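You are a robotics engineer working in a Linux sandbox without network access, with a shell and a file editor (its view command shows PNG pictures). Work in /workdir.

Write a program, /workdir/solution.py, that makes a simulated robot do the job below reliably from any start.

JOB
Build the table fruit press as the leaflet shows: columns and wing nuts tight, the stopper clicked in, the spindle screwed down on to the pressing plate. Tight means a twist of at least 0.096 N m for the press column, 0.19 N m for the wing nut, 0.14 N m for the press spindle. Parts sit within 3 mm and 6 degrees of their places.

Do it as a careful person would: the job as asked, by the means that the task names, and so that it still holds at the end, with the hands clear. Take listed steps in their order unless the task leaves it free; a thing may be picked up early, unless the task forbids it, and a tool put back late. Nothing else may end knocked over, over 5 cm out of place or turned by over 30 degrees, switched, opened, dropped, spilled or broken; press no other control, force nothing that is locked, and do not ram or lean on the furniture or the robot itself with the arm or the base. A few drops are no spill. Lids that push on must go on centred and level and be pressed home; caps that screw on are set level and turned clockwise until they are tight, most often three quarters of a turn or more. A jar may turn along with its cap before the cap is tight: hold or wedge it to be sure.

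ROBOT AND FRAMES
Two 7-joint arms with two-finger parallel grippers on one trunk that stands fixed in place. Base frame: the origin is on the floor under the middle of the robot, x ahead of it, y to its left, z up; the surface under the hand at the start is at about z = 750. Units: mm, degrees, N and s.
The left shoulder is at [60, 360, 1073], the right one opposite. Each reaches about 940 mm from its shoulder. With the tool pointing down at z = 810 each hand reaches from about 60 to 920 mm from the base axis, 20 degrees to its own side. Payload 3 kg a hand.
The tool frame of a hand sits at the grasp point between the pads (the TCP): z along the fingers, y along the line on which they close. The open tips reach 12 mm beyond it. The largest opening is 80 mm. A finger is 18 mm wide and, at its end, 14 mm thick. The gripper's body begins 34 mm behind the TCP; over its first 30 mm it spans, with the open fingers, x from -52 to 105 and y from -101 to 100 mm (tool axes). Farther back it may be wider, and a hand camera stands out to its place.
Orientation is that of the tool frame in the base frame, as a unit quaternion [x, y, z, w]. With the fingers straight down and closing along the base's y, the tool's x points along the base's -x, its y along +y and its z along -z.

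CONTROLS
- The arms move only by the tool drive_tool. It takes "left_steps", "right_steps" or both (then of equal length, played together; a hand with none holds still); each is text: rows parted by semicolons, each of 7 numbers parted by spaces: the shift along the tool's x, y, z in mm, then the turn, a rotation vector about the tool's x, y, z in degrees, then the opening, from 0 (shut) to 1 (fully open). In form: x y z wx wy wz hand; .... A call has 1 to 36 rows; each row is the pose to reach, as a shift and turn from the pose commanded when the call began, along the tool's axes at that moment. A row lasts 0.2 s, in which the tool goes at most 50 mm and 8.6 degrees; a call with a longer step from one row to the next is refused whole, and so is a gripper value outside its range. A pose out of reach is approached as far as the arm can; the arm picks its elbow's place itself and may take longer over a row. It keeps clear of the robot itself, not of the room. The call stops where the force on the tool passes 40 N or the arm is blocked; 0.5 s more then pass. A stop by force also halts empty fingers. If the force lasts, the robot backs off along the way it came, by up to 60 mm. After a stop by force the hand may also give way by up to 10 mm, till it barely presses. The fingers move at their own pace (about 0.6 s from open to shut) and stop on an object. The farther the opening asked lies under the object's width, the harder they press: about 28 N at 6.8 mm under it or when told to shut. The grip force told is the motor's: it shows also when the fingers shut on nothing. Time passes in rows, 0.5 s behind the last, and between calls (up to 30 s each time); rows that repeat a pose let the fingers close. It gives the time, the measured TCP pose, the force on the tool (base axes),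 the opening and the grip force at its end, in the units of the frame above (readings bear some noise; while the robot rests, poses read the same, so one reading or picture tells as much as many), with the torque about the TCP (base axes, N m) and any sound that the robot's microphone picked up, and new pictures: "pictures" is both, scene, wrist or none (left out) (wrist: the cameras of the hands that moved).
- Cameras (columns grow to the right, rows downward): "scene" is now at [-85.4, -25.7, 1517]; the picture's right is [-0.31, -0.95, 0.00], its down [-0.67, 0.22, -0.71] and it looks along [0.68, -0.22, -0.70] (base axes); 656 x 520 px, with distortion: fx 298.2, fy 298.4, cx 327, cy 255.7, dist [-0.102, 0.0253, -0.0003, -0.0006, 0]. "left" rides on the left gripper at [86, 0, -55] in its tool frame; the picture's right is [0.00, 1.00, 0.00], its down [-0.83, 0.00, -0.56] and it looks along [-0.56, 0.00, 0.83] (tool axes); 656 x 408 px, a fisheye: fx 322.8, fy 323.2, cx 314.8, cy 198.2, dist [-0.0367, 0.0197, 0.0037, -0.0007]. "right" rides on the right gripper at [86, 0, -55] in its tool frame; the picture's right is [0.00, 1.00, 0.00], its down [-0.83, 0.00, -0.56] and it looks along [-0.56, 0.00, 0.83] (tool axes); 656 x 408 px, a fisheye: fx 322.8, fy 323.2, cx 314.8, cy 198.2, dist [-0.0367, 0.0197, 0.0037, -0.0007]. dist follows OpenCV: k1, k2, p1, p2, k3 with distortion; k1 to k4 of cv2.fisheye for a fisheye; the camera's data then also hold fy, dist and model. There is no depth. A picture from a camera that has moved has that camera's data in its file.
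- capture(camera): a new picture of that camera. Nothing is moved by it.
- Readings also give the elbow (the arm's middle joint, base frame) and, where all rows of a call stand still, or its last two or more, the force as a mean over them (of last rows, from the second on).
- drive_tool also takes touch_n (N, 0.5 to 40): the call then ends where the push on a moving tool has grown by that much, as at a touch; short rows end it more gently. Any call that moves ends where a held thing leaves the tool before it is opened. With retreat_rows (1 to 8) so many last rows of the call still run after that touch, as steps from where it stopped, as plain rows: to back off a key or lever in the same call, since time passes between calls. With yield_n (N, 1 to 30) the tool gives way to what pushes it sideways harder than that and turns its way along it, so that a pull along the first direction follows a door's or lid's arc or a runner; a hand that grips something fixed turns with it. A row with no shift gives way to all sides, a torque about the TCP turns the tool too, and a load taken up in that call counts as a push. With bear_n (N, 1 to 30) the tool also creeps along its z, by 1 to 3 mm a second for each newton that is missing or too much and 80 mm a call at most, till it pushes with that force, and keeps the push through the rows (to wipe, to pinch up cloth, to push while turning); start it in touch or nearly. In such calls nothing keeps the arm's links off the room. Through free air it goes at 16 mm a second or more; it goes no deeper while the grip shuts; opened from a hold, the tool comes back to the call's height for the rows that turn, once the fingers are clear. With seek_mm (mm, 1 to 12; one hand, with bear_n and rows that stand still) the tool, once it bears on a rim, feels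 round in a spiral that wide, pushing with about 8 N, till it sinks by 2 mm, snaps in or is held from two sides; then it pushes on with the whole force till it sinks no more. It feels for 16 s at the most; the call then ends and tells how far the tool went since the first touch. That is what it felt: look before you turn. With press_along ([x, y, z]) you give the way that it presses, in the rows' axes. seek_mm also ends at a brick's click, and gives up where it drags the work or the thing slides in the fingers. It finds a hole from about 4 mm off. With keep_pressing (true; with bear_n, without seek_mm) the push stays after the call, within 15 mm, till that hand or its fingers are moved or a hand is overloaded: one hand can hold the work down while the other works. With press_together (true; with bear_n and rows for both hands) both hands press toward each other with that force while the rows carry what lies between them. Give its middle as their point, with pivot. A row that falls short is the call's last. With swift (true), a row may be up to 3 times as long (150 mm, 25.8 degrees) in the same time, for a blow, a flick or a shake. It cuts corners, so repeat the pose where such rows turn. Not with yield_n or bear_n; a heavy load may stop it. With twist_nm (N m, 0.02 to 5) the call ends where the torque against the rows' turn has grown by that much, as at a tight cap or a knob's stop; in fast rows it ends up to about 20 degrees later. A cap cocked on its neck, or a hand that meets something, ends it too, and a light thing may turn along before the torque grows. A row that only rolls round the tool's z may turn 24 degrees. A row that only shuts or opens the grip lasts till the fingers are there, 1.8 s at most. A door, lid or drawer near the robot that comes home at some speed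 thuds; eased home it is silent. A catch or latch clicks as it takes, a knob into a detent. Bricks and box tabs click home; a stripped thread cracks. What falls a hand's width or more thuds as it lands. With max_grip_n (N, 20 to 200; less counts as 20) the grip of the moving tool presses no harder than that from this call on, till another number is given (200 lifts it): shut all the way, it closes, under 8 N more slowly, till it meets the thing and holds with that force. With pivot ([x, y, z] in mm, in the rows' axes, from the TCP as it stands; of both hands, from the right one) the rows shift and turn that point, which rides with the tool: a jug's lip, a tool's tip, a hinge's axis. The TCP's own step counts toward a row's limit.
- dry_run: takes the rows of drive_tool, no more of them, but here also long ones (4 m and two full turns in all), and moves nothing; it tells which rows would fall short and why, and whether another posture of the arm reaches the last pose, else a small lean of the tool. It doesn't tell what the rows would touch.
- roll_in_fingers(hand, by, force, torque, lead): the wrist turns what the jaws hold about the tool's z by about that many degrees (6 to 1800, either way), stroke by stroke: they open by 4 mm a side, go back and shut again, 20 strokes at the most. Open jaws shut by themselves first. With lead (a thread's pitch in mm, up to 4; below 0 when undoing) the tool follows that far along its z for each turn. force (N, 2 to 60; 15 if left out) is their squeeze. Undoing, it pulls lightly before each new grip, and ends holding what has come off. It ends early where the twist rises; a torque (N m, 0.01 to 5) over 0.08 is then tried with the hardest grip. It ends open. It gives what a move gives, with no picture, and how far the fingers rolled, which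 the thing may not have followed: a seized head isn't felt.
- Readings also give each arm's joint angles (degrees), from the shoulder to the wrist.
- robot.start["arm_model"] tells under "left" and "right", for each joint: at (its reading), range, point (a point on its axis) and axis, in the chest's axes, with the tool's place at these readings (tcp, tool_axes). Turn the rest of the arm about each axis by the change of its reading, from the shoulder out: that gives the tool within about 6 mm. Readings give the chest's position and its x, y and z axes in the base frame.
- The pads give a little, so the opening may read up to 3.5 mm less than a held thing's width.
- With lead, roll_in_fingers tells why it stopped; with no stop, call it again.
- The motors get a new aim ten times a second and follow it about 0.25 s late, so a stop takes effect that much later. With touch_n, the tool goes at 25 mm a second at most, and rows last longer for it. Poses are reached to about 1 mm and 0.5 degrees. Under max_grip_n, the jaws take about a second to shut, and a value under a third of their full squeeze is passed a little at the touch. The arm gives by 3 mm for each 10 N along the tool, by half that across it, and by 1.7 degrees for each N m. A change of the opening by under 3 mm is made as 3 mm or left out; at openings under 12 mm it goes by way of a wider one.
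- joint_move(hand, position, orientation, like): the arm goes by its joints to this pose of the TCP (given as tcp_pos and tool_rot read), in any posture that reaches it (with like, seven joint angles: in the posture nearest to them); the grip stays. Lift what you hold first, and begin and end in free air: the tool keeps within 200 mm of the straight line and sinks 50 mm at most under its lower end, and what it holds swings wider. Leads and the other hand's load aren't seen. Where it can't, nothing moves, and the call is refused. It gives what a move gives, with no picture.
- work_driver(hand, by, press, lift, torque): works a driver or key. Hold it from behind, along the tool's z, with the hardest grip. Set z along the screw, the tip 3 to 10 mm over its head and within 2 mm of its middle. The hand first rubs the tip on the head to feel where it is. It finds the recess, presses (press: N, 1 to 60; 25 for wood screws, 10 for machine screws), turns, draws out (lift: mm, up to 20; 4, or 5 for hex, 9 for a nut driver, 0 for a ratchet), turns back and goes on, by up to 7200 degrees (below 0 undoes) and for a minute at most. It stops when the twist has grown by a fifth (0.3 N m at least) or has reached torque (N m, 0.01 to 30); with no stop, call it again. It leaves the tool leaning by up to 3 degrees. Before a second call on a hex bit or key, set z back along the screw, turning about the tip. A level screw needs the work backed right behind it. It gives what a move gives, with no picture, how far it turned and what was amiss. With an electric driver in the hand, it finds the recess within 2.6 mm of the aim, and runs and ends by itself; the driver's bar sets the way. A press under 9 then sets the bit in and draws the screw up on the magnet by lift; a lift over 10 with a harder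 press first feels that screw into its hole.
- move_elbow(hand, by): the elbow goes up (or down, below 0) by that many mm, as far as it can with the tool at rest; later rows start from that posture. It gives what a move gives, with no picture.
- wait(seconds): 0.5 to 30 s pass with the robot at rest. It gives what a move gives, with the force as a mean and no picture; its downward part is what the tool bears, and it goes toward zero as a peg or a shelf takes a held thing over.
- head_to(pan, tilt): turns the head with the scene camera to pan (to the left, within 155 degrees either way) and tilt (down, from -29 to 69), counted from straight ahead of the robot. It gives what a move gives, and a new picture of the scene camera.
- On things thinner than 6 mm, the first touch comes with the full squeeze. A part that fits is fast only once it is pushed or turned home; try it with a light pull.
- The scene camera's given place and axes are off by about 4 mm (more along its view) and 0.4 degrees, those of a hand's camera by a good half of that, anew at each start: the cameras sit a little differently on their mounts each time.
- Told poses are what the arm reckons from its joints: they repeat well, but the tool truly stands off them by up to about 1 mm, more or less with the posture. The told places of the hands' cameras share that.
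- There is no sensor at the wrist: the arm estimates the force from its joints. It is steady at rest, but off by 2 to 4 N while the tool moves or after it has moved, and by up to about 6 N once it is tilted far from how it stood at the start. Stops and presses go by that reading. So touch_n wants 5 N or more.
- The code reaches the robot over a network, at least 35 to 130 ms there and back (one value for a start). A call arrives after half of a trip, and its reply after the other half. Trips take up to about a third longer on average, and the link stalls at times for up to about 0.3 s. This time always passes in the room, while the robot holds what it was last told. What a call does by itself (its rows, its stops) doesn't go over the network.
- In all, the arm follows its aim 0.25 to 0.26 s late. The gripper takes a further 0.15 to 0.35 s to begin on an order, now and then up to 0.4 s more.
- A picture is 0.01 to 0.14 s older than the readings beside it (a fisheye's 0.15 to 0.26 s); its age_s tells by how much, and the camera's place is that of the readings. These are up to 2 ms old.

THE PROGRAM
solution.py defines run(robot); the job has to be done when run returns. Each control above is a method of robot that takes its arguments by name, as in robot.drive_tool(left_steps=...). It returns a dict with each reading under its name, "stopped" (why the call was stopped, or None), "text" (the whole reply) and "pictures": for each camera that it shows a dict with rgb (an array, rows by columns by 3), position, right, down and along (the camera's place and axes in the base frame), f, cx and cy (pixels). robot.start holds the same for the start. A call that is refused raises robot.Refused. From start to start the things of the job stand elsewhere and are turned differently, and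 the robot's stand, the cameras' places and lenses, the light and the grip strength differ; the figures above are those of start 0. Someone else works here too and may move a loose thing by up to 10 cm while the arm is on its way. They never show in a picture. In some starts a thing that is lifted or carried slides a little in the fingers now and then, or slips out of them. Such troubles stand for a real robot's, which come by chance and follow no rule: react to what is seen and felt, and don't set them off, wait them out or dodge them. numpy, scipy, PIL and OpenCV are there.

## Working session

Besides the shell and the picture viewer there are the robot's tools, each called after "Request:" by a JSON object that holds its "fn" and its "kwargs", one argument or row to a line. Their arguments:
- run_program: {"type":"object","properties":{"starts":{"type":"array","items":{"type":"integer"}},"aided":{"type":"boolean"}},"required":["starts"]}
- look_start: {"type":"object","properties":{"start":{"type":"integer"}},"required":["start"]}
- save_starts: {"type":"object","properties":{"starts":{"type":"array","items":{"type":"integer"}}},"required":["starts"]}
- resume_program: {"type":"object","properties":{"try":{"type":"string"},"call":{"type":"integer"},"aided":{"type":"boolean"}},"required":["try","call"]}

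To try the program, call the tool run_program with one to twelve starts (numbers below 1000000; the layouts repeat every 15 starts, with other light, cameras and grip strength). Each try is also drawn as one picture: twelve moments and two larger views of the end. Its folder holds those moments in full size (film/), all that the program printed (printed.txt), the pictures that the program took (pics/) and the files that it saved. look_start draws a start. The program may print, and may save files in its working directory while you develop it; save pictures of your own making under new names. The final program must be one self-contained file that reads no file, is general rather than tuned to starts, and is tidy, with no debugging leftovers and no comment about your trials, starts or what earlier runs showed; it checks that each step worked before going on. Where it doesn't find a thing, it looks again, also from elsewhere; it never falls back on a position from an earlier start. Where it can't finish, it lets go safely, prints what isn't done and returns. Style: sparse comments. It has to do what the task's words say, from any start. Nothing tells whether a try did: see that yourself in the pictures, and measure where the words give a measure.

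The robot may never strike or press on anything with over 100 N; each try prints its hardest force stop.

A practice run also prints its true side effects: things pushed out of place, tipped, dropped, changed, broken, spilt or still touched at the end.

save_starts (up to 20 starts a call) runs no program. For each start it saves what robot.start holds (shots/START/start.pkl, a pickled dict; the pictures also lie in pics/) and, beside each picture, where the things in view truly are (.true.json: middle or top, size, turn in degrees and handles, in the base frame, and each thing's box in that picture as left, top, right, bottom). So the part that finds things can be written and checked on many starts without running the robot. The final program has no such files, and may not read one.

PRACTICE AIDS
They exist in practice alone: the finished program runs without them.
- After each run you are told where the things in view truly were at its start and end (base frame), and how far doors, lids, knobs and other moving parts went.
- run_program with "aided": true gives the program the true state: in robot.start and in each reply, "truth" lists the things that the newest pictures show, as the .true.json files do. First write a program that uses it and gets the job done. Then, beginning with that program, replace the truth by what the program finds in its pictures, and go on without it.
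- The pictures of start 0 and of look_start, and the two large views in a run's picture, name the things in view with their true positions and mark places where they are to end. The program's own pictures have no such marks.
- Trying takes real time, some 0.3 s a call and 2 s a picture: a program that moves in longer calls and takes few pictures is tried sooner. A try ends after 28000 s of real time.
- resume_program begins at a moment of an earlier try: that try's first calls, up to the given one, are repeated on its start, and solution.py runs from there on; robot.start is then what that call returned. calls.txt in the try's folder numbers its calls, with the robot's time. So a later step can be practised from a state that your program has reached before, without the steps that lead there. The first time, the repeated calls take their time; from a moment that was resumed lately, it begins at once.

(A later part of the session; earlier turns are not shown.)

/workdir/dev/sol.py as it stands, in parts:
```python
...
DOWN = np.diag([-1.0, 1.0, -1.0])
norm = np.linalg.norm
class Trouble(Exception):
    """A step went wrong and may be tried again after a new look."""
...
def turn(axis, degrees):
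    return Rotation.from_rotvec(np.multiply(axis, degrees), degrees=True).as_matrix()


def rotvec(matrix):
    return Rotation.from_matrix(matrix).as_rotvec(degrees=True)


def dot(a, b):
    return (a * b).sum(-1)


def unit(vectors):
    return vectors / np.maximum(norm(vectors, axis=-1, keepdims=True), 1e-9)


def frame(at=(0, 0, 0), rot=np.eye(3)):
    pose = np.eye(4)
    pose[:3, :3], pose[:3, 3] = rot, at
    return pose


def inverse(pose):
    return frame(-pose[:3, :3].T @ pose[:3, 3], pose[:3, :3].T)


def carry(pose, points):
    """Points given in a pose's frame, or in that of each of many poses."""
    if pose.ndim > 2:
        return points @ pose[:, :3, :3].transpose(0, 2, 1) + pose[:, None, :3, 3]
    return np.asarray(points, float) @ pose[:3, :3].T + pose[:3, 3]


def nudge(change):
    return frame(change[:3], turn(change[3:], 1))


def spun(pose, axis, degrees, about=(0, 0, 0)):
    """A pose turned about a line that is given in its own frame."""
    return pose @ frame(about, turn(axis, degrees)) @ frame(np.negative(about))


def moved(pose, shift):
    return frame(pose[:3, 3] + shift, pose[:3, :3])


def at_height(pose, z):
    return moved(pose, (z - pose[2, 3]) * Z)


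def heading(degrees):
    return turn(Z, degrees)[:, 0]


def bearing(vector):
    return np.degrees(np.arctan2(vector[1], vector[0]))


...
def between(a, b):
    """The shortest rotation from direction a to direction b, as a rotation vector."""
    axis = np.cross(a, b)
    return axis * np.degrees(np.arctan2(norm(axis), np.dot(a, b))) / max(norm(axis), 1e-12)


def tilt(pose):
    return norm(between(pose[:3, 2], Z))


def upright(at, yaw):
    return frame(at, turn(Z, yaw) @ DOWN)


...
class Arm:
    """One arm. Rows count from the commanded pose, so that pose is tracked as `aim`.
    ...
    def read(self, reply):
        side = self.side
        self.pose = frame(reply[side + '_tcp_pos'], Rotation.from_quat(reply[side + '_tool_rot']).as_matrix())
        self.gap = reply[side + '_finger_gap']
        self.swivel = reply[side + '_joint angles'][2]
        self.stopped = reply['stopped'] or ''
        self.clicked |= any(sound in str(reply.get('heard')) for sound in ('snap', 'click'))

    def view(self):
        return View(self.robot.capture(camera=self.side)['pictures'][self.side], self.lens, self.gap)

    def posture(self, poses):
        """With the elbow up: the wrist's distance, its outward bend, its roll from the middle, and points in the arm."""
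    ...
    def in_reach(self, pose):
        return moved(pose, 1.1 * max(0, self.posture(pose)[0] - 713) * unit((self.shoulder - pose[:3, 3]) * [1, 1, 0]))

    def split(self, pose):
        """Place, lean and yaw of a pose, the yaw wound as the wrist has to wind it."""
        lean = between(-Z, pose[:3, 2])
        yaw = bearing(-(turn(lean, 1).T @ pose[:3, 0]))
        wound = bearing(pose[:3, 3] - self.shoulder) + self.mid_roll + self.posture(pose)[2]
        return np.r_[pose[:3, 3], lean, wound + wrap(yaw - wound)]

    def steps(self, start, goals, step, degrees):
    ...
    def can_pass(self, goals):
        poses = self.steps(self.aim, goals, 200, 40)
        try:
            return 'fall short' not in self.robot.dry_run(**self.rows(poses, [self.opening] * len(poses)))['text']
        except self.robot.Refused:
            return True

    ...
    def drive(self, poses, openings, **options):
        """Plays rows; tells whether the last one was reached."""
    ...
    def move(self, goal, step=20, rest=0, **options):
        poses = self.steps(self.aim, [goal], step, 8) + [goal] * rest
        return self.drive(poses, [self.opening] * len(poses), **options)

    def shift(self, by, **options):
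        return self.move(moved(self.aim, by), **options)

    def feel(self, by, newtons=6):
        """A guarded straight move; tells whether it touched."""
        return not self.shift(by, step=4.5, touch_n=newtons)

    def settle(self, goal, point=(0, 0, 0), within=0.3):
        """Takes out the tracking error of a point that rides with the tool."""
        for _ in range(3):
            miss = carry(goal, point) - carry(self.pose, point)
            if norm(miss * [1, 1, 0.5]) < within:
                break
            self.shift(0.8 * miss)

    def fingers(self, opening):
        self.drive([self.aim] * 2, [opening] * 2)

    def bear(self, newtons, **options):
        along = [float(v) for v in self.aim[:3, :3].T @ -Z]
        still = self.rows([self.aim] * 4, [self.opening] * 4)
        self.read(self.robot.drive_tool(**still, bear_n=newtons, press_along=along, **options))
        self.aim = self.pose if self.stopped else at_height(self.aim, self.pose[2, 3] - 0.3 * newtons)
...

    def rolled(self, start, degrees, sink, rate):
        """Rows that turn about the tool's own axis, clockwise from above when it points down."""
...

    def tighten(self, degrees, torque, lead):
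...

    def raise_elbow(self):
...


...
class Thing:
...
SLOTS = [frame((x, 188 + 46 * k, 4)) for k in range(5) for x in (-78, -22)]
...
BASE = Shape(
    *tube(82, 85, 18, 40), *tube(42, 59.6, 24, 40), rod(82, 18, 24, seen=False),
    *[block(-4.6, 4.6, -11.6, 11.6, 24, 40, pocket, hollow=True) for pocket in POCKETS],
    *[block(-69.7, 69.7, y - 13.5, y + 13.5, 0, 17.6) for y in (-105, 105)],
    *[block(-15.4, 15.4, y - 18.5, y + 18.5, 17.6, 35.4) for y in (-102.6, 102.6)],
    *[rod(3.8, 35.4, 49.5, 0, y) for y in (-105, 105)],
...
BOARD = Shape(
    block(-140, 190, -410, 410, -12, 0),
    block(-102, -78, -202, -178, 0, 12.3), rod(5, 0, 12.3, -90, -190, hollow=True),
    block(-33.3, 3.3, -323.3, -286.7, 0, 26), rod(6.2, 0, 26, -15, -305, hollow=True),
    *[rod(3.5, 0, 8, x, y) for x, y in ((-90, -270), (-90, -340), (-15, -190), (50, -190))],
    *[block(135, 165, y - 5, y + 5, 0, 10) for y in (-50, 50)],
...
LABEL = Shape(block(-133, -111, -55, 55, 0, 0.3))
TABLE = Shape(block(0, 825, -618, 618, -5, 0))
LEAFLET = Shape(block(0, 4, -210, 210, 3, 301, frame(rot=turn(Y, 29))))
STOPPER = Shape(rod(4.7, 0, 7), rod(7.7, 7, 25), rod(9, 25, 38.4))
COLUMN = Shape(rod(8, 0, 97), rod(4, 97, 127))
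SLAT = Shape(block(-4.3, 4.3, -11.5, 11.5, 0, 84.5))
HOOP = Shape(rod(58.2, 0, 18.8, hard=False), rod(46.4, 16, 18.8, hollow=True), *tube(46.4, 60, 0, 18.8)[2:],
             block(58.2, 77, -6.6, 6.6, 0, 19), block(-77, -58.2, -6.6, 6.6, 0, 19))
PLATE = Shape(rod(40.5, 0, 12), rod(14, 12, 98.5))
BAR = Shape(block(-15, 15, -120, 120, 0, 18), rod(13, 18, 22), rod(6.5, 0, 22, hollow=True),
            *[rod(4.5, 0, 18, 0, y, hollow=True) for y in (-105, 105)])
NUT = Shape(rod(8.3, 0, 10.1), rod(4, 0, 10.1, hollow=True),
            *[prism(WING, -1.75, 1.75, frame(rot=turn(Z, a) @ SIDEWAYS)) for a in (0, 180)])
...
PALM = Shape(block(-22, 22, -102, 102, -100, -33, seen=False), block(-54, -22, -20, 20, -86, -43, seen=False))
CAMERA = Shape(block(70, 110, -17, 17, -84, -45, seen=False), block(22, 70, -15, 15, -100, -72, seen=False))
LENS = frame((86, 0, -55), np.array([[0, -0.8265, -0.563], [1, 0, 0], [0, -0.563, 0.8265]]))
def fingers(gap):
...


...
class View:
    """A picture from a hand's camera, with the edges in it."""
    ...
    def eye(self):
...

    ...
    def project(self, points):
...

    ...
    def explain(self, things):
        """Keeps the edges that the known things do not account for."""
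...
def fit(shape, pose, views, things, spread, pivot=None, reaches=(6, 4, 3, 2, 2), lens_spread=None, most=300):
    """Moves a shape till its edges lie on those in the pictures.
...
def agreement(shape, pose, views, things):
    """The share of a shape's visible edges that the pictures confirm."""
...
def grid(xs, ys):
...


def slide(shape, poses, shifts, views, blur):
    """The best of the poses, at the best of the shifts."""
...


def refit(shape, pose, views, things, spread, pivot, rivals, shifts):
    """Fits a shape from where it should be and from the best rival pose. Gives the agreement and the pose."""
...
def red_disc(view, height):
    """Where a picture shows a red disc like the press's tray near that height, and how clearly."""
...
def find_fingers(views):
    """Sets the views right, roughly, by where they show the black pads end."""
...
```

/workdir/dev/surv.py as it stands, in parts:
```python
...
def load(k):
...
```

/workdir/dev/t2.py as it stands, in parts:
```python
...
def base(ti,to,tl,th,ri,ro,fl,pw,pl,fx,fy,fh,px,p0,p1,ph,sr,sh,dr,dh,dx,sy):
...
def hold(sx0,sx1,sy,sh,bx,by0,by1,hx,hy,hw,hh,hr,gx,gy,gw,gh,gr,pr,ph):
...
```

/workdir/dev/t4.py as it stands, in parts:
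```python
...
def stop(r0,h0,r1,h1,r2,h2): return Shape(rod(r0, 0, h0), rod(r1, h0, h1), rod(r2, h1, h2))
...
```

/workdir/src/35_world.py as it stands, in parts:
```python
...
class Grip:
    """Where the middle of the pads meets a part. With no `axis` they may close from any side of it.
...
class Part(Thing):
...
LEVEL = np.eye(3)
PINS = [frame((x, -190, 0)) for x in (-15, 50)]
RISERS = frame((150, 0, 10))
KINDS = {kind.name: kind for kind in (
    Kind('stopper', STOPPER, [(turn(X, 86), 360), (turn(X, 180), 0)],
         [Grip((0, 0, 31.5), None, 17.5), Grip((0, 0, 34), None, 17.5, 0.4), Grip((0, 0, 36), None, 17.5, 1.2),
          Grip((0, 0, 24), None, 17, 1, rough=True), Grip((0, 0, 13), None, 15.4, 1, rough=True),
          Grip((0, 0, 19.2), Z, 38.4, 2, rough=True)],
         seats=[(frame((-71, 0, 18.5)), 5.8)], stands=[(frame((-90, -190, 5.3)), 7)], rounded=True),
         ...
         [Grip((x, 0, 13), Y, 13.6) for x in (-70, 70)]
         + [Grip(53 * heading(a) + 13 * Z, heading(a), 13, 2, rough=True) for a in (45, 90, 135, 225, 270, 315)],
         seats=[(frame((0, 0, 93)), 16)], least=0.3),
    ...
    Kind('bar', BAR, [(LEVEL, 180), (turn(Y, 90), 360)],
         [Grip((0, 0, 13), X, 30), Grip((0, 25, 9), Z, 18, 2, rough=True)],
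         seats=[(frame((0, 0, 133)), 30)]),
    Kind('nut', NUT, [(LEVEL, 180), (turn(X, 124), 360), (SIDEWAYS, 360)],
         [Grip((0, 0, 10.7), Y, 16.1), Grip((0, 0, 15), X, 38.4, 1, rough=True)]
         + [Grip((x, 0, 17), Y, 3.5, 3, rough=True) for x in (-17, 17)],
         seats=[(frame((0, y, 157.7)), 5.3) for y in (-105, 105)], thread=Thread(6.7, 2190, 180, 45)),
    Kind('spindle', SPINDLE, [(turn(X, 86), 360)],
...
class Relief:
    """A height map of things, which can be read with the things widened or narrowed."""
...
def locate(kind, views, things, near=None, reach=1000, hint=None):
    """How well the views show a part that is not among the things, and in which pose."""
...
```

View /workdir/v.png

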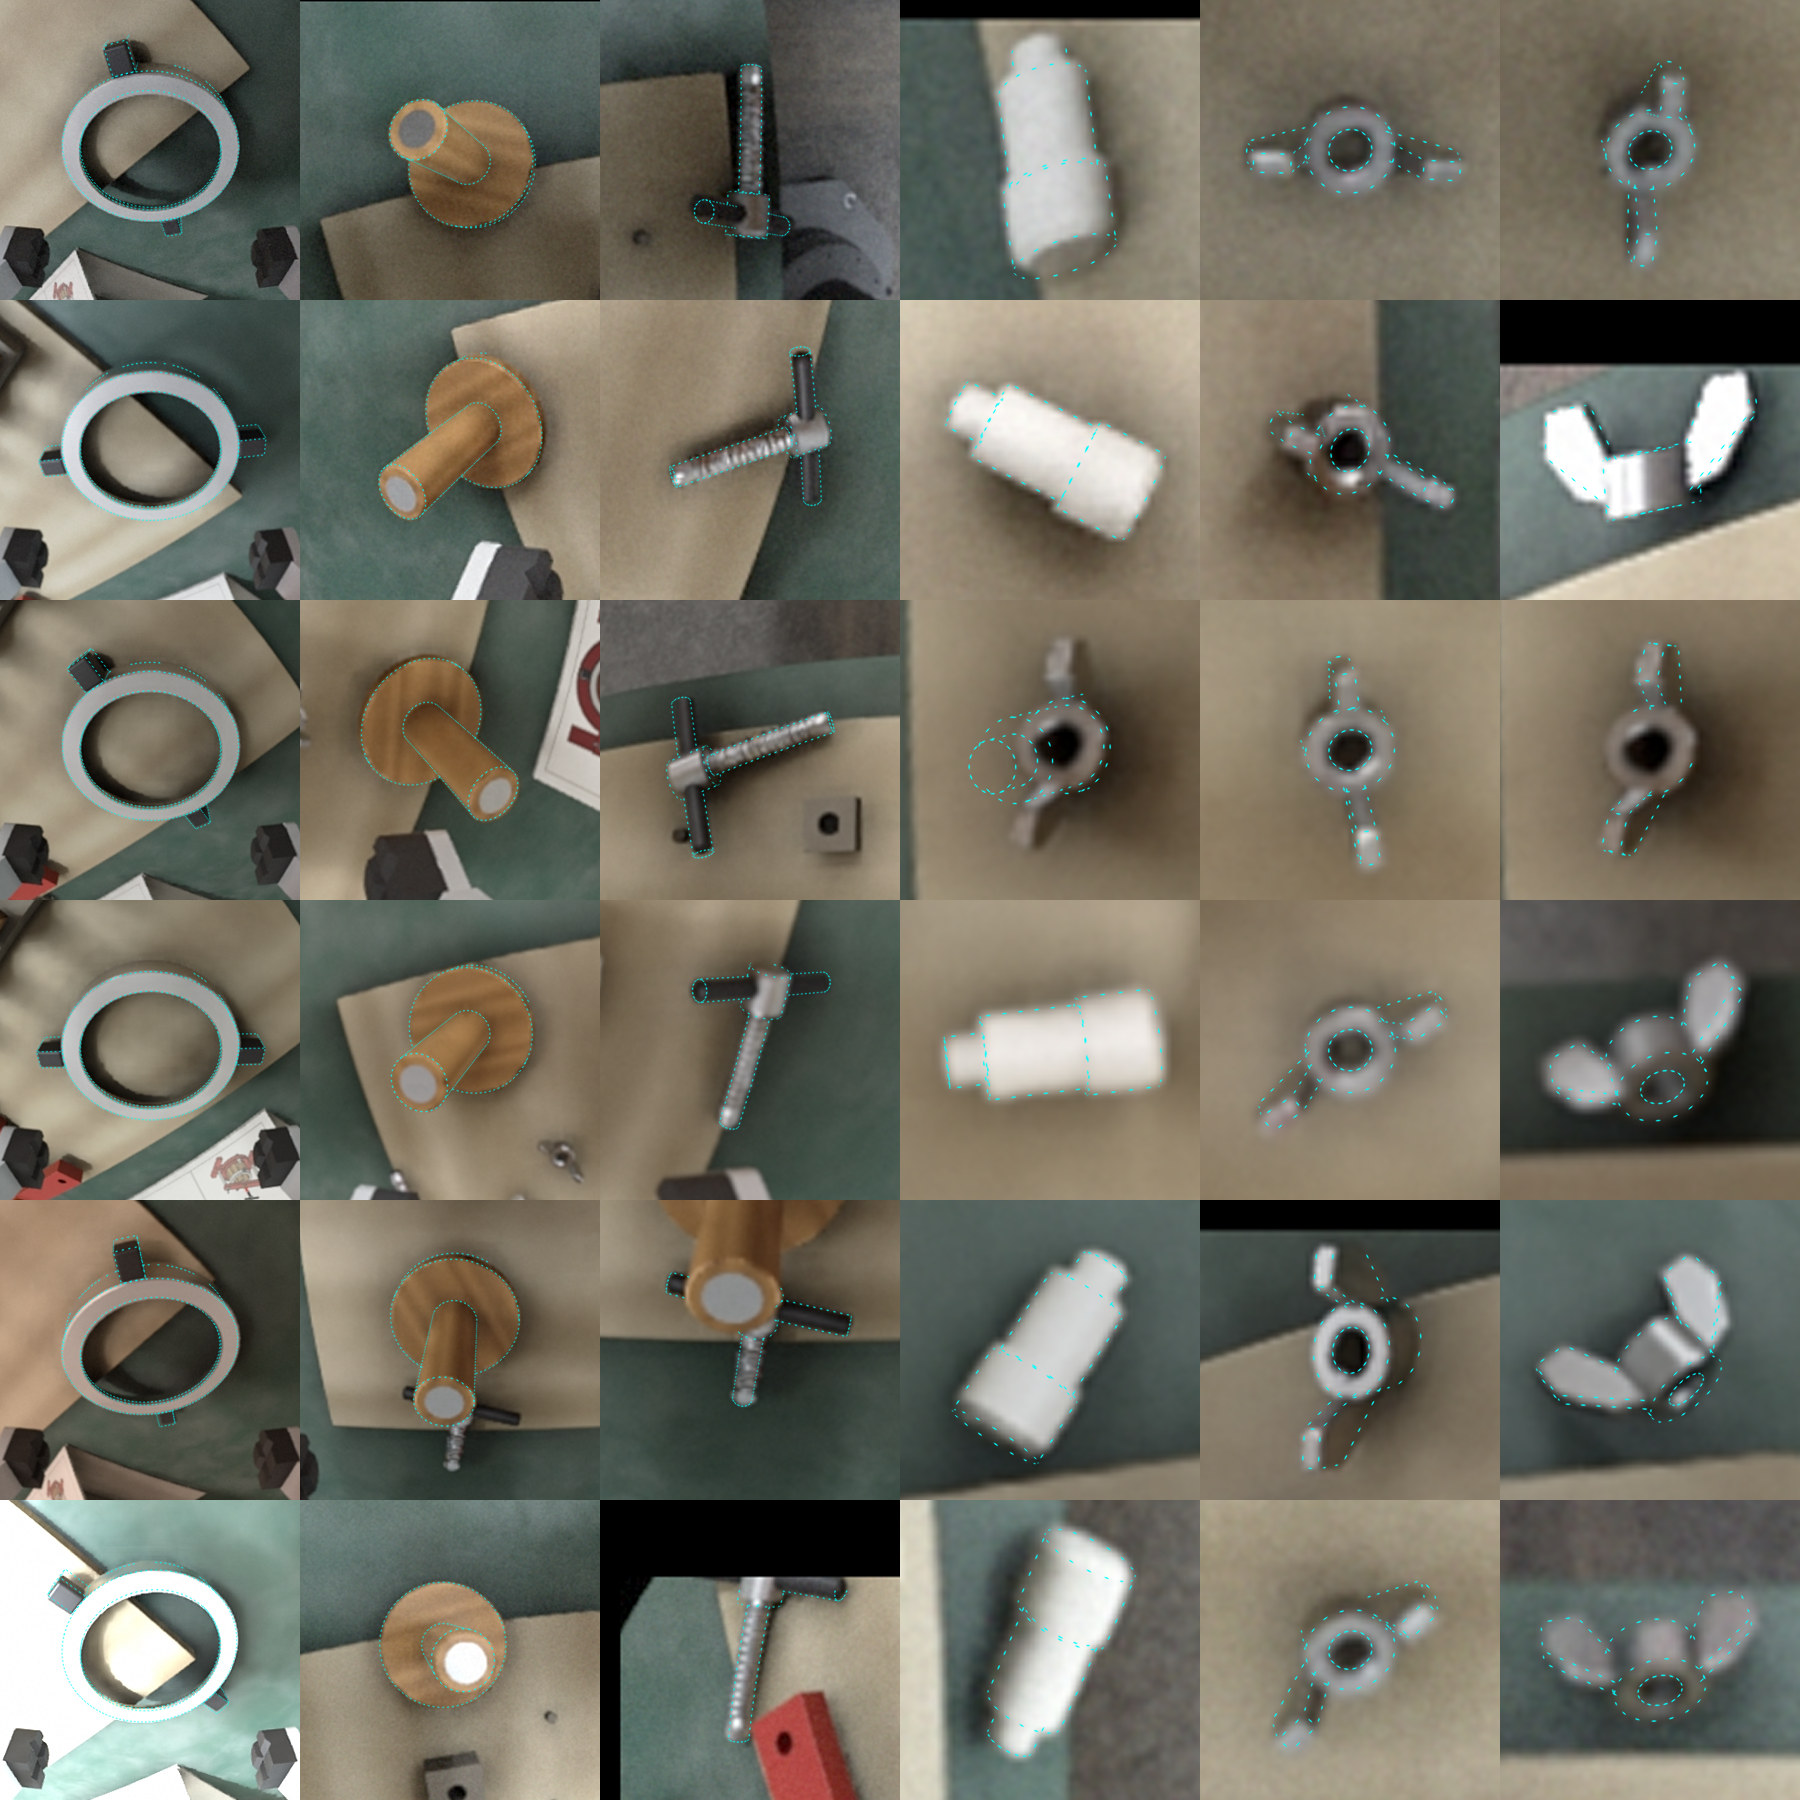

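```bash
cd /workdir; python - <<'E'
p='src/35_world.py'; s=open(p).read()
s=s.replace("heading(a), 13, 2, rough=True)","heading(a), 15.5, 2, rough=True)").replace("for x in (-17, 17)],\n         seats=[(frame((0, y, 157.7))","for x in (-18.5, 18.5)],\n         seats=[(frame((0, y, 157.7))")
s=s.replace("""[Grip((0, 0, 13), X, 30), Grip((0, 25, 9), Z, 18, 2, rough=True)],""","""[Grip((0, 0, 13), X, 30), Grip((0, 25, 9), Z, 18, 2, rough=True)]
         + [Grip((0, y, 13), X, 30, abs(y) / 30, rough=abs(y) > 80) for y in (-100, -72, 72, 100)],""")
open(p,'w').write(s)
E
cat > src/40_plan.py <<'E'


# ---------------------------------------------------------------- planning

Grasp = collections.namedtuple('Grasp', 'pose opening width cost rough')
Goal = collections.namedtuple('Goal', 'host local depth cost')
Leg = collections.namedtuple('Leg', 'cost arm grasp source goal')
BACK = frame(-35 * Z)
MOST_LEAN = 63


def skin(low, high, step):
    """Points on the faces of a box."""
    lines = [np.linspace(a, b, int(np.ceil((b - a) / step)) + 1) for a, b in zip(low, high)]
    points = np.stack(np.meshgrid(*lines), -1).reshape(-1, 3)
    return points[(np.isclose(points, low) | np.isclose(points, high)).any(1)]


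BODY = np.concatenate([skin(piece.min(0), piece.max(0), 17) for piece in PALM.pieces + CAMERA.pieces])
TIP = np.concatenate([skin((-9, 0, -7), (9, 14, 12), 6.4)] + [
    skin((-10, inner, z), (10, outer, z), 10) for z, inner, outer in ((-13, 2, 18), (-19, 4, 22), (-25, 5, 26), (-32, 8, 26))])


def tips(gap):
    return carry(np.array(fingers(gap)), TIP).reshape(-1, 3)


def downward(pose):
    return -pose[2, :3]


def snags(shape, grasp):
    """Whether the hand would meet the part itself, other than with its pads."""
    coming = np.concatenate([np.r_[tips(grasp.opening), BODY] - back * Z for back in (0, 12, 24)])
    for points, margin in ((coming, 1.5), (tips(grasp.width + 1.5), 0)):
        points = carry(grasp.pose, points)
        points = points[((points > shape.points.min(0) - 2) & (points < shape.points.max(0) + 2)).all(1)]
        if ((shape.planes[..., :3] @ points.T + shape.planes[..., 3:]).max(1) < margin).any():
            return True
    return False


def grasps(kind, down):
    """The ways to take a part that rests with this direction of it downward, as tool poses in its frame."""
    found, lying = [], abs(down[2]) < 0.9
    for grip, sign in itertools.product(kind.grips, (1, -1)):
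        y = sign * (grip.axis if grip.axis is not None else unit(np.cross(Z, down)) if lying else Y)
        below = unit(down - dot(down, y) * y)
        low = (kind.shape.points @ down).max() - grip.point @ down < 35
        for pitch in np.arange(-180, 180, 7.5):
            z = turn(y, pitch) @ (-Z if abs(y[2]) < 0.5 else below)
            if dot(z, down) < np.cos(np.radians(MOST_LEAN)) or abs(dot(y, down)) > 0.65:
                continue
            for short, spare in itertools.product((0, 2, 4, 6, 8.5) if low or lying else (0, 3), (12, 7)):
                pose = frame(grip.point - short * below - 3 * z, np.array([np.cross(y, z), y, z]).T)
                cost = grip.cost + 0.1 * short + (short / 7) ** 4 + 0.8 * (spare < 12)
                rough = grip.rough or bool(kind.thread and (pitch or short))
                found.append(Grasp(pose, grip.width + spare, grip.width, cost, rough))
    return found


def strain(arm, tools, relief, lift=0):
    """What tool poses cost the arm: infinite where it can't take them, also when lifted."""
    far, bend, roll, joints = arm.posture(tools)
    raised = tools.copy()
    raised[:, 2, 3] += lift
    far = np.maximum(far, arm.posture(raised)[0])
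    cost = (np.degrees(np.arccos(np.clip(-tools[:, 2, 2], -1, 1))) / 35) ** 2
    for value, easy, scale, most in ((far, 690, 22, 716), (bend, 5, 22, 45), (abs(roll), 135, 16, 158)):
        cost += np.where(value < most, (np.maximum(value - easy, 0) / scale) ** 2, np.inf)
    for pose in arm.shunned:
        cost += 4 * (norm(tools[:, :3, 3] - pose[:3, 3], axis=1) < 30) * ((tools[:, :3, :3] * pose[:3, :3]).sum((1, 2)) > 2.9)
    return np.where(relief.rise(joints, 40) < -55, cost, np.inf)


def charge(cost, tools, relief, checks):
    """Adds to the cost of each pose at which points of the hand come too near to things."""
    for points, widen, margin, price in checks:
        live = np.flatnonzero(np.isfinite(cost))
        for some in np.array_split(live, len(live) * len(points) // 400000 + 1):
            cost[some] += np.where(relief.rise(carry(tools[some], points), widen) > -margin, price, 0)
    return cost


def sight(relief, targets, tools):
    """Whether the way from each target to the hand's camera is free."""
    way = carry(tools, LENS[None, :3, 3]) - targets[:, None]
    return relief.rise(targets[:, None] + way * np.linspace(0.08, 0.8, 19)[:, None]) < 0


def prices(arm, options, poses, wanted, relief, lift):
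    """The cost of holding a part with each grasp at each pose, for the wanted pairs."""
    table = np.full((len(options), len(poses)), np.inf)
    holds, lift = np.array([option.pose for option in options]), np.broadcast_to(lift, len(poses))
    wanted = wanted & (holds[:, :3, 2] @ -poses[:, 2, :3].T > np.cos(np.radians(MOST_LEAN)))
    sizes = np.array([(option.opening, option.width) for option in options])
    for opening, width in np.unique(sizes, axis=0):
        rows, columns = np.nonzero(wanted & (sizes == (opening, width)).all(1)[:, None])
        near = np.r_[tips(opening), tips(width)[::3]]
        checks = ((BODY[::11], 9, 5, np.inf), (near[::9], 2, 1, np.inf), (near, 2, 1, np.inf), (BODY, 9, 5, np.inf),
                  (carry(BACK, np.r_[near, BODY][::5]), 5, 1, np.inf), (near[::2], 5, 1, 0.6), (BODY[::3], 18, 12, 0.6))
        for first in range(0, len(rows), 20000):
            row, column = rows[first:first + 20000], columns[first:first + 20000]
            tools = poses[column] @ holds[row]
            cost = charge(strain(arm, tools, relief, lift[column]), tools, relief, checks)
            table[row, column] = cost + 0.4 * ~sight(relief, poses[column, :3, 3] + 25 * Z, moved_up(tools, 25))
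    return table


def moved_up(poses, by):
    return frame(by * Z) @ poses


def legs(arms, kind, sources, goals, here, there):
    """For each of the poses in which a part may rest, the cheapest way to one of the goals, or None."""
    options, best = grasps(kind, downward(sources[0])), [None] * len(sources)
    if not options or not goals:
        return best
    sources, targets = np.array(sources), np.array([goal.host.pose @ goal.local for goal in goals])
    final = np.array([goal.host.shape is BASE for goal in goals])
    allowed = ~np.outer([option.rough for option in options], final)
    for arm in arms:
        probe = prices(arm, options, sources, allowed.any(1)[:, None], here, 30) if len(sources) < 50 else None
        leave = prices(arm, options, targets, allowed if probe is None else allowed & np.isfinite(probe).any(1)[:, None],
                       there, np.where(final, 90, 30)) + [goal.cost for goal in goals]
        live = [np.isfinite(row).any() and not snags(kind.shape, option) for option, row in zip(options, leave)]
        take = prices(arm, options, sources, np.array(live)[:, None], here, 30) if probe is None else probe
        total = take + np.where(live, leave.min(1) + [option.cost for option in options], np.inf)[:, None]
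        for source, option in enumerate(total.argmin(0)):
            if total[option, source] < (best[source].cost if best[source] else np.inf):
                best[source] = Leg(total[option, source], arm, options[option], sources[source],
                                   goals[leave[option].argmin()])
    return best


def takings(part):
    """The poses in which a part may be gripped as if it stood so, each with a cost."""
    if part.kind.rounded:
        return [(spun(part.pose, Z, a), 0) for a in range(0, 360, 15)]
    skews = (0, -4, 4, -8, 8, -11, 11, -14, 14) if part.shape is BAR else (0,)
    return [(spun(part.pose, Y, a, (0, 0, 13)), abs(a) / 4) for a in skews]


def places(kind, host, holes, others):
    """Goals at those of the seats or stands that are empty."""
    step = 15 if kind.rounded or kind.thread else 180
    return [Goal(host, spun(local, Z, a), depth, 0) for local, depth in holes for a in range(0, 360, step)
            if all(norm((host.pose @ local - thing.pose)[:3, 3]) > 15 for thing in others if thing.shape is kind.shape)]


def nearest_rest(kind, rest, down):
    """A way to rest, spun about the part's axis to come nearest to how it rests now."""
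    return max((rest @ turn(Z, a) for a in range(0, 360, 3 if kind.rounded else 180)), key=lambda rot: -rot[2] @ down)


def spots(kind, rest, board, relief, near, avoid=None):
    """Goals on bare, flat ground."""
    shape, found = kind.shape, []
    cloud = np.concatenate([scale * (shape.points[::len(shape.points) // 70 + 1] - shape.middle) for scale in (1, 0.6, 0.2)])
    centres = grid(np.arange(-122, 160, 35), np.arange(-490, 491, 35))
    for yaw in range(0, 360, 30):
        rot = turn(Z, yaw) @ rest
        points = carry(board.pose, centres[:, None] + cloud @ rot.T)
        top = relief.height(points, 12).max(1)
        flat = (top - relief.height(points, -6).min(1) < 0.7) & (abs(top - board.pose[2, 3] + 6) < 7)
        if avoid is not None:
            flat &= norm((points - avoid)[..., :2], axis=2).min(1) > 120
        costs = norm((points.mean(1) - near)[:, :2], axis=1) / 400
        costs += sum(0.5 * (relief.height(points, widen).max(1) > top + 13) for widen in (22, 40))
        for centre, level, cost in zip(centres[flat], top[flat] - board.pose[2, 3], costs[flat]):
            pose = at_height(frame(centre - rot @ shape.middle, rot), level - (shape.points @ rot[2]).min())
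            found.append(Goal(board, pose, 0, cost))
    return found


def leaning(kind, goals, down):
    """The goals, and the same with the part let go while it still leans towards how it rested before."""
    found = list(goals)
    if goals and not goals[0].depth:
        first = goals[0].local
        way, points = between(downward(first), down), kind.shape.points
        for angle in (14, 28) if tilt(first) < 45 else (20, 40):
            if angle < norm(way) + 7:
                lean = spun(np.eye(4), unit(way), -angle, kind.shape.middle)
                rise = frame((carry(first, points)[:, 2].min() - carry(first @ lean, points)[:, 2].min()) * Z)
                found += [goal._replace(local=rise @ goal.local @ lean, cost=goal.cost + angle / 14) for goal in goals]
    return found


def route(arms, part, base, board, now, later, direct=True, avoid=None):
    """The first leg of the cheapest way to a seat, by way of stands or bare ground if need be.

    The things stand as in `now` for that leg and as in `later` for those after it.
    """
    kind, down = part.kind, downward(part.pose)
    here, there, both = Relief(now), Relief(later), Relief(now + later)
    sources, extras = zip(*takings(part))
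    rests = [LEVEL] if kind.shape in (HOOP, PLATE, BAR, NUT) else []
    rests += [rest for rest, _ in kind.rests if rest[2, 2] < 0.9 and (not rests or down[2] > -0.7)][:1]
    stations = [functools.partial(places, kind, board, kind.stands, now)] * bool(kind.stands) + [
        functools.partial(spots, kind, nearest_rest(kind, rest, down), board, both, part.middle, avoid) for rest in rests]
    onward = places(kind, base, kind.seats, later)
    goals, best = onward if direct else [], None
    for station in [list] + stations:
        stops = station()
        if stops:
            ways = legs(arms, kind, [board.pose @ stop.local for stop in stops], onward, there, there)
            stops = [stop._replace(cost=stop.cost + way.cost + 3) for stop, way in zip(stops, ways) if way]
            goals = leaning(kind, sorted(stops, key=lambda stop: stop.cost)[:700], down)
            onward = onward + goals
        for leg, extra in zip(legs(arms, kind, sources, goals, here, here), extras):
            if leg and (not best or leg.cost + extra < best.cost):
                best = leg._replace(cost=leg.cost + extra)
        if best and best.cost < 10:
            break
        goals = []
    return best


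def viewpoint(arm, target, distance, relief, earlier):
    """The best pose, and its cost, from which the hand's camera sees a point other than as in the earlier views."""
    tools, costs = [], []
    for yaw, lean, farther in itertools.product(range(0, 360, 15), (0, 17, 34), (1, 1.2, 1.5)):
        rot = turn(Z, yaw) @ turn(Y, lean) @ DOWN
        along = rot @ LENS[:3, 2]
        tools.append(frame(target - farther * distance * along - rot @ LENS[:3, 3], rot))
        alike = sum(max(0, 1 - norm(between(unit(target - view.eye), along)) / 50) for view in earlier)
        costs.append(4 * (farther - 1) + 4 * alike)
    tools = np.array(tools)
    costs += strain(arm, tools, relief) + abs(arm.posture(tools)[2] - arm.posture(arm.aim)[2]) / 250
    costs += 3 * ~sight(relief, np.tile(target + 4 * Z, (len(tools), 1)), tools)
    costs = charge(costs, tools, relief, [(np.r_[tips(80), BODY][::2], 22, 18, np.inf)])
    return costs.min(), tools[costs.argmin()]


def overpass(arm, start, goal, relief, points):
    """The two corners of a way up, across and down that keeps the points clear of things."""
    level = max(start[2, 3], goal[2, 3])
    poses = np.array([at_height(start, level)] + arm.steps(at_height(start, level), [at_height(goal, level)], 20, 8))
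    cloud = carry(poses, points)
    rise = max(0, relief.rise(cloud, 22).max() + 18, relief.rise(arm.posture(poses)[3], 40).max() + 60)
    if norm((goal - start)[:2, 3]) > 60:
        rise = max(rise, 880 - cloud[..., 2].min())
    return [arm.in_reach(at_height(pose, level + rise)) for pose in (start, goal)]
E
cat > src/50_job.py <<'E'


# ---------------------------------------------------------------- the job

SURVEY = {'right': [(170, -20), (130, -190), (130, -360), (20, -470), (-90, -350), (-90, -190), (-130, -20)],
          'left': [(-50, 280), (-100, 150), (130, 130), (130, 330), (-50, 300)]}
PECKS = [(0, 0), (0, 1.3), (0, -1.3), (1.2, 0), (-1.2, 0), (1.2, 1.5), (-1.2, 1.5), (-1.2, -1.5), (1.2, -1.5),
         (0, 2.8), (0, -2.8)]


class Job:
    def __init__(self, robot):
        self.robot = robot
        self.right, self.left = self.arms = Arm(robot, 'right'), Arm(robot, 'left')
        self.base = self.board = self.leaflet = None
        self.fixed, self.parts = [], []

    def things(self, *but):
        return [thing for thing in self.fixed + self.parts if thing.pose is not None and thing not in but]

    # Moving and looking

    def park(self, arm):
        home = upright((400, np.copysign(600, arm.shoulder[1]), 1100), 0)
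        if norm((arm.pose - home)[:3, 3]) > 30:
            self.go(arm, home, arm.opening)

    def go(self, arm, goal, opening):
        """Goes up, across and down, as high as the things on the way ask for."""
        points = np.r_[tips(max(opening, arm.opening, arm.gap)), BODY][::2]
        if arm.load:
            points = np.r_[points, carry(arm.hold, arm.load.shape.points[::3])]
        pace = (45, 15) if arm.load else (70, 19)
        for _ in range(2):
            up, over = overpass(arm, arm.aim, goal, Relief(self.things()), points)
            rising = arm.steps(arm.aim, [up, up], *pace) if up[2, 3] > arm.aim[2, 3] + 2 else []
            poses = arm.steps(up, [over, over, goal] if over[2, 3] > goal[2, 3] + 2 else [goal], *pace) + [goal] * 2
            if arm.drive(rising + poses, [arm.opening] * len(rising) + [opening] * len(poses), swift=True):
                miss = inverse(arm.aim) @ arm.pose
                arm.aim = arm.aim @ nudge(0.5 * np.r_[miss[:3, 3], rotvec(miss[:3, :3])])
                return
            if arm.stopped:
                break
        arm.shunned.append(goal)
        raise Trouble('the %s arm did not get there' % arm.side)

    def travel(self, arm, goal, opening):
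        self.park(self.left if arm is self.right else self.right)
        self.go(arm, goal, opening)

    def look(self, target, count=1, distance=200, arms=None, earlier=()):
        """Views of a point from several sides."""
        views, relief = [], Relief(self.things())
        for _ in range(count):
            choices = [(*viewpoint(arm, target, distance, relief, [*earlier, *views]), arm) for arm in arms or self.arms]
            cost, pose, arm = min(choices, key=lambda one: one[0] + norm((one[1] - one[2].pose)[:3, 3]) / 300)
            if np.isfinite(cost):
                self.travel(arm, pose, 80)
                views.append(arm.view())
        return views

    def survey(self, arm, earlier=()):
        views = []
        for x, y in SURVEY[arm.side]:
            target = carry(self.board.pose, (x, y, 8))
            near = [view for view in [*earlier, *views] if norm(view.project(target) - view.centre) < 60]
            views += self.look(target, 1, 250, [arm], near)
        return views

    # Finding things

    def lay_out(self, board):
        """Puts down what the kit has at set places on its board."""
        self.board = Thing(BOARD, board)
        self.fixed = [self.base, self.board, self.leaflet, Thing(LABEL, board), Thing(TABLE, board @ frame((-174, 0, -12)))]
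        homes = {'column': PINS, 'slat': SLOTS[::-1], 'bar': [RISERS], 'nut': [None] * 2}
        self.parts = [Part(kind, None if home is None else board @ home)
                      for kind in KINDS.values() for home in homes.get(kind.name, [None])]

    def find_bench(self):
        picture = self.robot.start['pictures']['scene']
        for pan in (-10, -35, 15, None):
            scene = View(picture)
            at, score = red_disc(scene, 795)
            if score > 0.5:
                break
            if pan is None:
                raise Trouble('the base of the press is not in sight')
            for arm in self.arms:
                self.park(arm)
            picture = self.robot.head_to(pan=pan, tilt=45)['pictures']['scene']
        self.base, self.leaflet = Thing(BASE, frame((*at[:2], 762))), Thing(LEAFLET, None)
        self.lay_out(self.base.pose)
        scene.explain(self.things())
        turns = [spun(self.base.pose @ frame((265, 0, -12)), Z, a) for a in range(-24, 25, 3)]
        pose = slide(LEAFLET, turns, grid(np.arange(-70, 71, 10), np.arange(-400, 401, 10)), [scene], 8)
        self.leaflet.pose = fit(LEAFLET, pose, [scene], [], (20, 20, 0.1, 0.1, 0.1, 5), pose, (8, 6, 4, 3))

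    def measure_base(self):
        """Finds the base and the mounting error of the right hand's camera together."""
        views = []
        for _ in range(3):
            views += self.look(carry(self.base.pose, 30 * Z), 4, 235, [self.right], views)
            find_fingers(views)
            for view in views:
                view.explain([])
            turns = [spun(self.base.pose, Z, a) for a in range(-8, 9, 4)]
            pose = slide(BASE, turns, grid(*[np.arange(-40, 41, 4)] * 2), views, 4)
            spread = (10, 10, 8, 0.01, 0.01, 5)
            pose = fit(BASE, pose, views, [], spread, pose, (8, 6, 4), None, 500)
            pose = fit(BASE, pose, views, [], spread, pose, (4, 3, 3, 2, 2), LENS_SPREAD, 500)
            if agreement(BASE, pose, views, []) > 0.2:
                self.base.pose, self.right.lens = pose, inverse(views[0].told) @ views[0].pose
                self.lay_out(pose)
                return views
        raise Trouble('the base of the press is not clear to see')

    def take_stock(self):
        self.find_bench()
        views = self.measure_base() + self.survey(self.right)
        board = self.board.pose
        self.lay_out(fit(BOARD, board, views, self.things(self.board), (1.5, 1.5, 0.01, 0.01, 0.01, 1), board, most=800))
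        lefts = self.survey(self.left)
        find_fingers(lefts)
        fit(BOARD, self.board.pose, lefts, self.things(self.board), (0.5, 0.5, 0.5, 0.01, 0.01, 0.1), self.board.pose,
            (6, 4, 3, 2, 2), LENS_SPREAD, 800)
        self.left.lens = inverse(lefts[0].told) @ lefts[0].pose
        views += lefts
        self.leaflet.pose = fit(LEAFLET, self.leaflet.pose, views, self.things(self.leaflet), (10, 10, 0.1, 0.1, 0.1, 3),
                                self.leaflet.pose, (10, 8, 6, 4, 3))
        for name in ('hoop', 'plate', 'spindle', 'nut', 'stopper'):
            for part in self.of_kind(name):
                score, pose = locate(part.kind, views, self.things())
                if score > part.kind.least:
                    part.pose = pose
                elif pose is not None:
                    part.last_seen = carry(pose, part.shape.middle)

    def of_kind(self, name):
        return [part for part in self.parts if part.kind.name == name]

    def find(self, part):
        """Looks closely at a part where it is thought to be, and else searches the table for it."""
        kind, earlier = part.kind, []
        near = part.last_seen if part.pose is None else part.middle
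        part.in_stand = False
        for search in range(3):
            if search or near is None:
                earlier += self.survey(self.right, earlier) + self.survey(self.left, earlier)
                pose = locate(kind, earlier[-12:], self.things(part))[1]
                near = None if pose is None else carry(pose, kind.shape.middle)
            for count in (2, 3) * (near is not None):
                part.views = self.look(near, count)
                score, pose = locate(kind, part.views, self.things(part), near, 160, part.pose)
                if score > 0.6 * kind.least:
                    way, near = norm(carry(pose, kind.shape.middle) - near), carry(pose, kind.shape.middle)
                    part.pose = pose if score > kind.least else None
                    if score > kind.least and way < 30:
                        return
            part.pose = None
        raise Trouble('it is not to be found')

    # Carrying parts

    def plan(self, part, later=None, **options):
        """The next leg for a part, one that the arm is known to get through."""
        for _ in range(5):
            now = self.things(part)
            leg = route(self.arms, part, self.base, self.board, now, later or now, **options)
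            if not leg:
                return None
            self.park(self.left if leg.arm is self.right else self.right)
            ends = [leg.source @ leg.grasp.pose, leg.goal.host.pose @ leg.goal.local @ leg.grasp.pose]
            ways = [[leg.arm.in_reach(at_height(end, 980)), end] for end in ends]
            if leg.arm.can_pass(ways[0] + ways[0][:1] + ways[1]):
                return leg
            leg.arm.shunned.append(ends[leg.arm.can_pass(ways[0])])
        return None

    def pick(self, part, leg):
        arm, grasp = leg.arm, leg.grasp
        taking = inverse(part.pose) @ leg.source @ grasp.pose
        self.travel(arm, part.pose @ taking @ BACK, grasp.opening)
        view, others = arm.view(), self.things(part)
        spread = (1.5, 1.5, 0.3, 1.5, 1.5, 2) if part.in_stand else (2, 2, 0.7, 1.5, 1.5, 4)
        pose = fit(part.shape, part.pose, [view] + part.views, others, spread, frame(part.pose[:3, 3]), (6, 4, 3, 2))
        view.explain(others)
        if agreement(part.shape, pose, [view], others) < 0.5 * part.kind.least:
            raise Trouble('it is no longer where it was')
        part.pose = pose
        tool = pose @ taking
        arm.move(tool @ frame(-24 * Z))
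        arm.settle(tool @ frame(-24 * Z), within=0.7)
        if arm.feel((tool - arm.pose)[:3, 3], 7):
            if norm((tool - arm.pose)[:3, 3]) > 2.5:
                arm.shunned.append(tool)
                raise Trouble('the fingers met something')
            arm.shift(0.7 * Z)
        else:
            arm.settle(tool, within=0.6)
        arm.fingers(0)
        if not -4 < arm.gap - grasp.width < 2.5:
            arm.shunned.append(tool)
            arm.fingers(grasp.opening)
            raise Trouble('the fingers did not shut on it')
        slip = inverse(arm.pose) @ tool
        arm.hold = nudge(np.r_[slip[:3, 3] * [1, 0, 1], rotvec(slip[:3, :3]) * Y]) @ inverse(grasp.pose)
        arm.load, arm.grasp = part, grasp
        part.pose, part.views, part.in_stand = None, [], False
        arm.shift(24 * Z, step=12)

    def see_load(self, arm, goal):
        """Measures how the part sits in the fingers and where its goal is; tells how much that changed."""
        view, shape, host = arm.view(), arm.load.shape, goal.host
        before = (host.pose @ goal.local - arm.pose @ arm.hold)[:3, 3]
        pads, pose = arm.pose @ frame(3 * Z), arm.pose @ arm.hold
        if goal.depth:
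            host.pose = fit(host.shape, host.pose, [view], self.things(host) + [Thing(shape, pose)],
                            (1.5, 1.5, 0.01, 0.01, 0.01, 0.7), host.pose, (6, 4, 3, 2), most=600)
        rivals = [spun(pads, Y, a) @ inverse(pads) @ pose for a in (0, -3, 3, -6, 6, -10, 10, -14, 14, -19, 19, -25, 25)]
        slides = grid(*[np.arange(-9, 9.1, 1.5)] * 2) @ pads[:3, [0, 2, 1]].T
        score, pose = refit(shape, pose, [view], self.things(), (0.5, 0.3, 0.4, 0.3, 1, 0.3), pads, rivals, slides)
        if score > 0.4 * arm.load.kind.least:
            arm.hold = inverse(arm.pose) @ pose
        return norm((host.pose @ goal.local - arm.pose @ arm.hold)[:3, 3] - before)

    @staticmethod
    def above(arm, goal, height, aside=(0, 0)):
        """The tool pose that holds the part this high over its goal."""
        return moved(goal.host.pose @ goal.local @ frame((*aside, 0)), height * Z) @ inverse(arm.hold)

    @staticmethod
    def left_to_go(arm, goal):
        return (arm.pose @ arm.hold - goal.host.pose @ goal.local)[2, 3]

    def enter(self, arm, goal):
        """Lowers the part into its goal, feeling for the way in; tells whether it went in."""
        kind = arm.load.kind
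        force = 22 if kind.shape is STOPPER and goal.host is self.base else 6
        pecking = kind.shape in (STOPPER, SLAT)
        height = goal.depth + 3
        for aside in PECKS if pecking else PECKS[:1] * 3:
            pose = self.above(arm, goal, height, aside)
            arm.move(pose, step=15)
            arm.settle(pose, arm.hold[:3, 3])
            arm.feel(-(height + (4 if goal.depth else 8)) * Z, force)
            if goal.depth and self.left_to_go(arm, goal) > 0.6 * goal.depth and not pecking:
                arm.bear(8, seek_mm=3)
            if not goal.depth or self.left_to_go(arm, goal) < 0.6 * goal.depth:
                if goal.depth and self.left_to_go(arm, goal) > 1.5:
                    arm.feel(-(self.left_to_go(arm, goal) + 3) * Z, max(force, 10))
                return True
            height = self.left_to_go(arm, goal) + 2.5
            if height > goal.depth + 12:
                break
        return False

    def put(self, arm, goal):
        cloud = carry(goal.host.pose @ goal.local, arm.load.shape.points)
        low = goal.depth + 10
        high = max(low, Relief(self.things()).rise(cloud, 9) + 10)
        self.travel(arm, self.above(arm, goal, high), 0)
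        for _ in range(3):
            for _ in range(3):
                change = self.see_load(arm, goal)
                if change < 2.5 and self.left_to_go(arm, goal) < low + 15:
                    break
                if change > 2.5:
                    arm.move(self.above(arm, goal, max(low, self.left_to_go(arm, goal))), rest=2)
                else:
                    arm.move(self.above(arm, goal, self.left_to_go(arm, goal)))
                    if not arm.move(self.above(arm, goal, low), rest=2):
                        raise Trouble('it caught on the way down')
            if self.enter(arm, goal):
                return
            arm.shift(10 * Z, rest=2)
        raise Trouble('it does not go in')

    def let_go(self, arm):
        part = arm.load
        part.pose, arm.load = arm.pose @ arm.hold, None
        arm.fingers(arm.grasp.opening)
        self.back_off(arm)

    @staticmethod
    def back_off(arm):
        arm.move(arm.in_reach(arm.aim @ BACK), rest=2)
        arm.raise_elbow()

    def transfer(self, part, leg):
        arm, goal = leg.arm, leg.goal
        self.pick(part, leg)
        self.put(arm, goal)
        if goal.host is self.base:
            part.seat = goal
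            if part.kind.thread:
                return self.screw(arm, part)
        self.let_go(arm)
        if goal.depth:
            part.pose = goal.host.pose @ goal.local
        part.in_stand = bool(goal.depth) and goal.host is self.board

    # Fastening

    def screw(self, arm, part):
        """Turns a part that sits on its thread, stroke by stroke, till the twist says that it is tight."""
        thread, seat = part.kind.thread, self.base.pose @ part.seat.local
        grip = seat[:3, 3] + (part.kind.grips[0].point[2] + 3.3) * Z
        arm.load = None
        part.pose = arm.pose @ arm.hold
        if tilt(arm.aim @ frame(rot=DOWN)) > 1.5 or norm((arm.pose[:3, 3] - grip)[:2]) > 1.5:
            arm.fingers(thread.opening)
            arm.move(upright(grip, arm.split(arm.aim)[6]))
        turned, stops, winged = 0, 0, part.shape is not COLUMN
        angle = arm.posture(arm.aim)[2] + thread.stroke / 2
        while stops < 2 and turned < (thread.degrees + 900 if winged else thread.degrees - 220):
            left = thread.travel * max(0, 1 - turned / thread.degrees)
            if angle > 10:
                angle = angle if winged else min(angle, thread.degrees - 200 - turned)
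                before, slow = arm.posture(arm.pose)[2], turned + angle > thread.degrees - 450
                sink = min(left, thread.travel * angle / thread.degrees)
                poses = [arm.aim] * (3 if arm.opening else 0)
                poses += arm.rolled(arm.aim, angle, sink, 8 if stops else 15 if slow and winged else 23.5)
                free = arm.drive(poses, [0] * len(poses), swift=True, twist_nm=0.3 if stops else 0.4)
                if not free and not any(word in arm.stopped for word in ('torque', 'twist')):
                    raise Trouble('the hand was stopped while it turned')
                turned += before - arm.posture(arm.pose)[2]
                stops = 0 if free else stops + 1
                left -= sink
            arm.fingers(thread.opening)
            part.pose = frame(seat[:3, 3] + (left - thread.travel) * Z, (arm.pose @ arm.hold)[:3, :3])
            if stops == 2:
                break
            back = 20 if stops else thread.stroke if winged else thread.stroke / 2 - arm.posture(arm.aim)[2]
            if arm.posture(arm.aim)[2] + back > 155:
                back = 0
            poses = [arm.aim] + arm.rolled(arm.aim, -back - 0.01, 0, 23.5)
            end = frame(arm.aim[:3, 3] + (grip + (left - thread.travel) * Z - arm.pose[:3, 3]) * [0.5, 0.5, 0.8],
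                        upright(grip, arm.split(poses[-1])[6])[:3, :3])
            if thread.lift and back > 30:
                poses = [moved(pose, thread.lift * Z) for pose in poses[:1] + poses + poses[-1:]] + [end]
            else:
                poses = poses[1:-1] + [end]
            if not arm.drive(poses, [thread.opening] * len(poses), swift=True):
                raise Trouble('the hand was stopped while it went back')
            angle = 65 if stops else arm.posture(arm.aim)[2] + thread.stroke / 2
        tight = stops == 2 if winged else any(arm.tighten(500, 0.2, 1.25) for _ in range(2))
        self.back_off(arm)
        if not tight:
            raise Trouble('it does not get tight')

    def reach_for(self, part, at, yaws, opening):
        """Brings the best placed hand down to a point on a part that is in its seat."""
        relief = Relief(self.things(part))
        tools = np.array([upright(at, yaw) for yaw in yaws])
        checks = [(tips(opening), 2, 1, np.inf), (BODY, 9, 5, np.inf)]
        costs = np.array([charge(strain(arm, tools, relief, 35), tools, relief, checks)
                          + abs(arm.posture(tools)[2] - arm.posture(arm.aim)[2]) / 400
                          + norm(arm.pose[:3, 3] - at) / 300 for arm in self.arms])
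        if not np.isfinite(costs.min()):
            raise Trouble('no hand gets at it')
        side, yaw = np.unravel_index(costs.argmin(), costs.shape)
        arm, tool = self.arms[side], tools[yaw]
        self.travel(arm, tool @ frame(-22 * Z), opening)
        arm.settle(tool @ frame(-22 * Z), within=0.6)
        return arm, tool

    def screw_on(self, part):
        """Takes up a part again that is on its thread but not yet tight."""
        seat = self.base.pose @ part.seat.local
        at = np.r_[seat[:2, 3], part.pose[2, 3] + part.kind.grips[0].point[2] + 3.3]
        yaws = bearing(part.pose[:3, 0]) + np.arange(0, 360, 15 if part.kind.rounded else 180)
        arm, tool = self.reach_for(part, at, yaws, part.kind.thread.opening)
        if arm.feel((tool - arm.pose)[:3, 3], 7):
            raise Trouble('the fingers met something')
        arm.hold = inverse(arm.pose) @ part.pose
        self.screw(arm, part, part.kind.thread.degrees * np.clip((seat - part.pose)[2, 3] / part.kind.thread.travel, 0, 1))

    def click_in(self, part):
        """Presses on the stopper with the shut fingers till it clicks."""
        top = carry(self.base.pose @ part.seat.local, 38.4 * Z)
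        arm, _ = self.reach_for(part, top + 12 * Z, range(0, 360, 15), 0)
        arm.feel(-28 * Z, 7)
        for newtons in (14, 22, 30):
            if not arm.clicked:
                arm.bear(newtons)
        if not arm.clicked:
            arm.shift(-6 * Z, step=1)
        arm.aim = arm.pose
        self.back_off(arm)
        if not arm.clicked:
            raise Trouble('it did not click')
E
```

```text
(no output)
```

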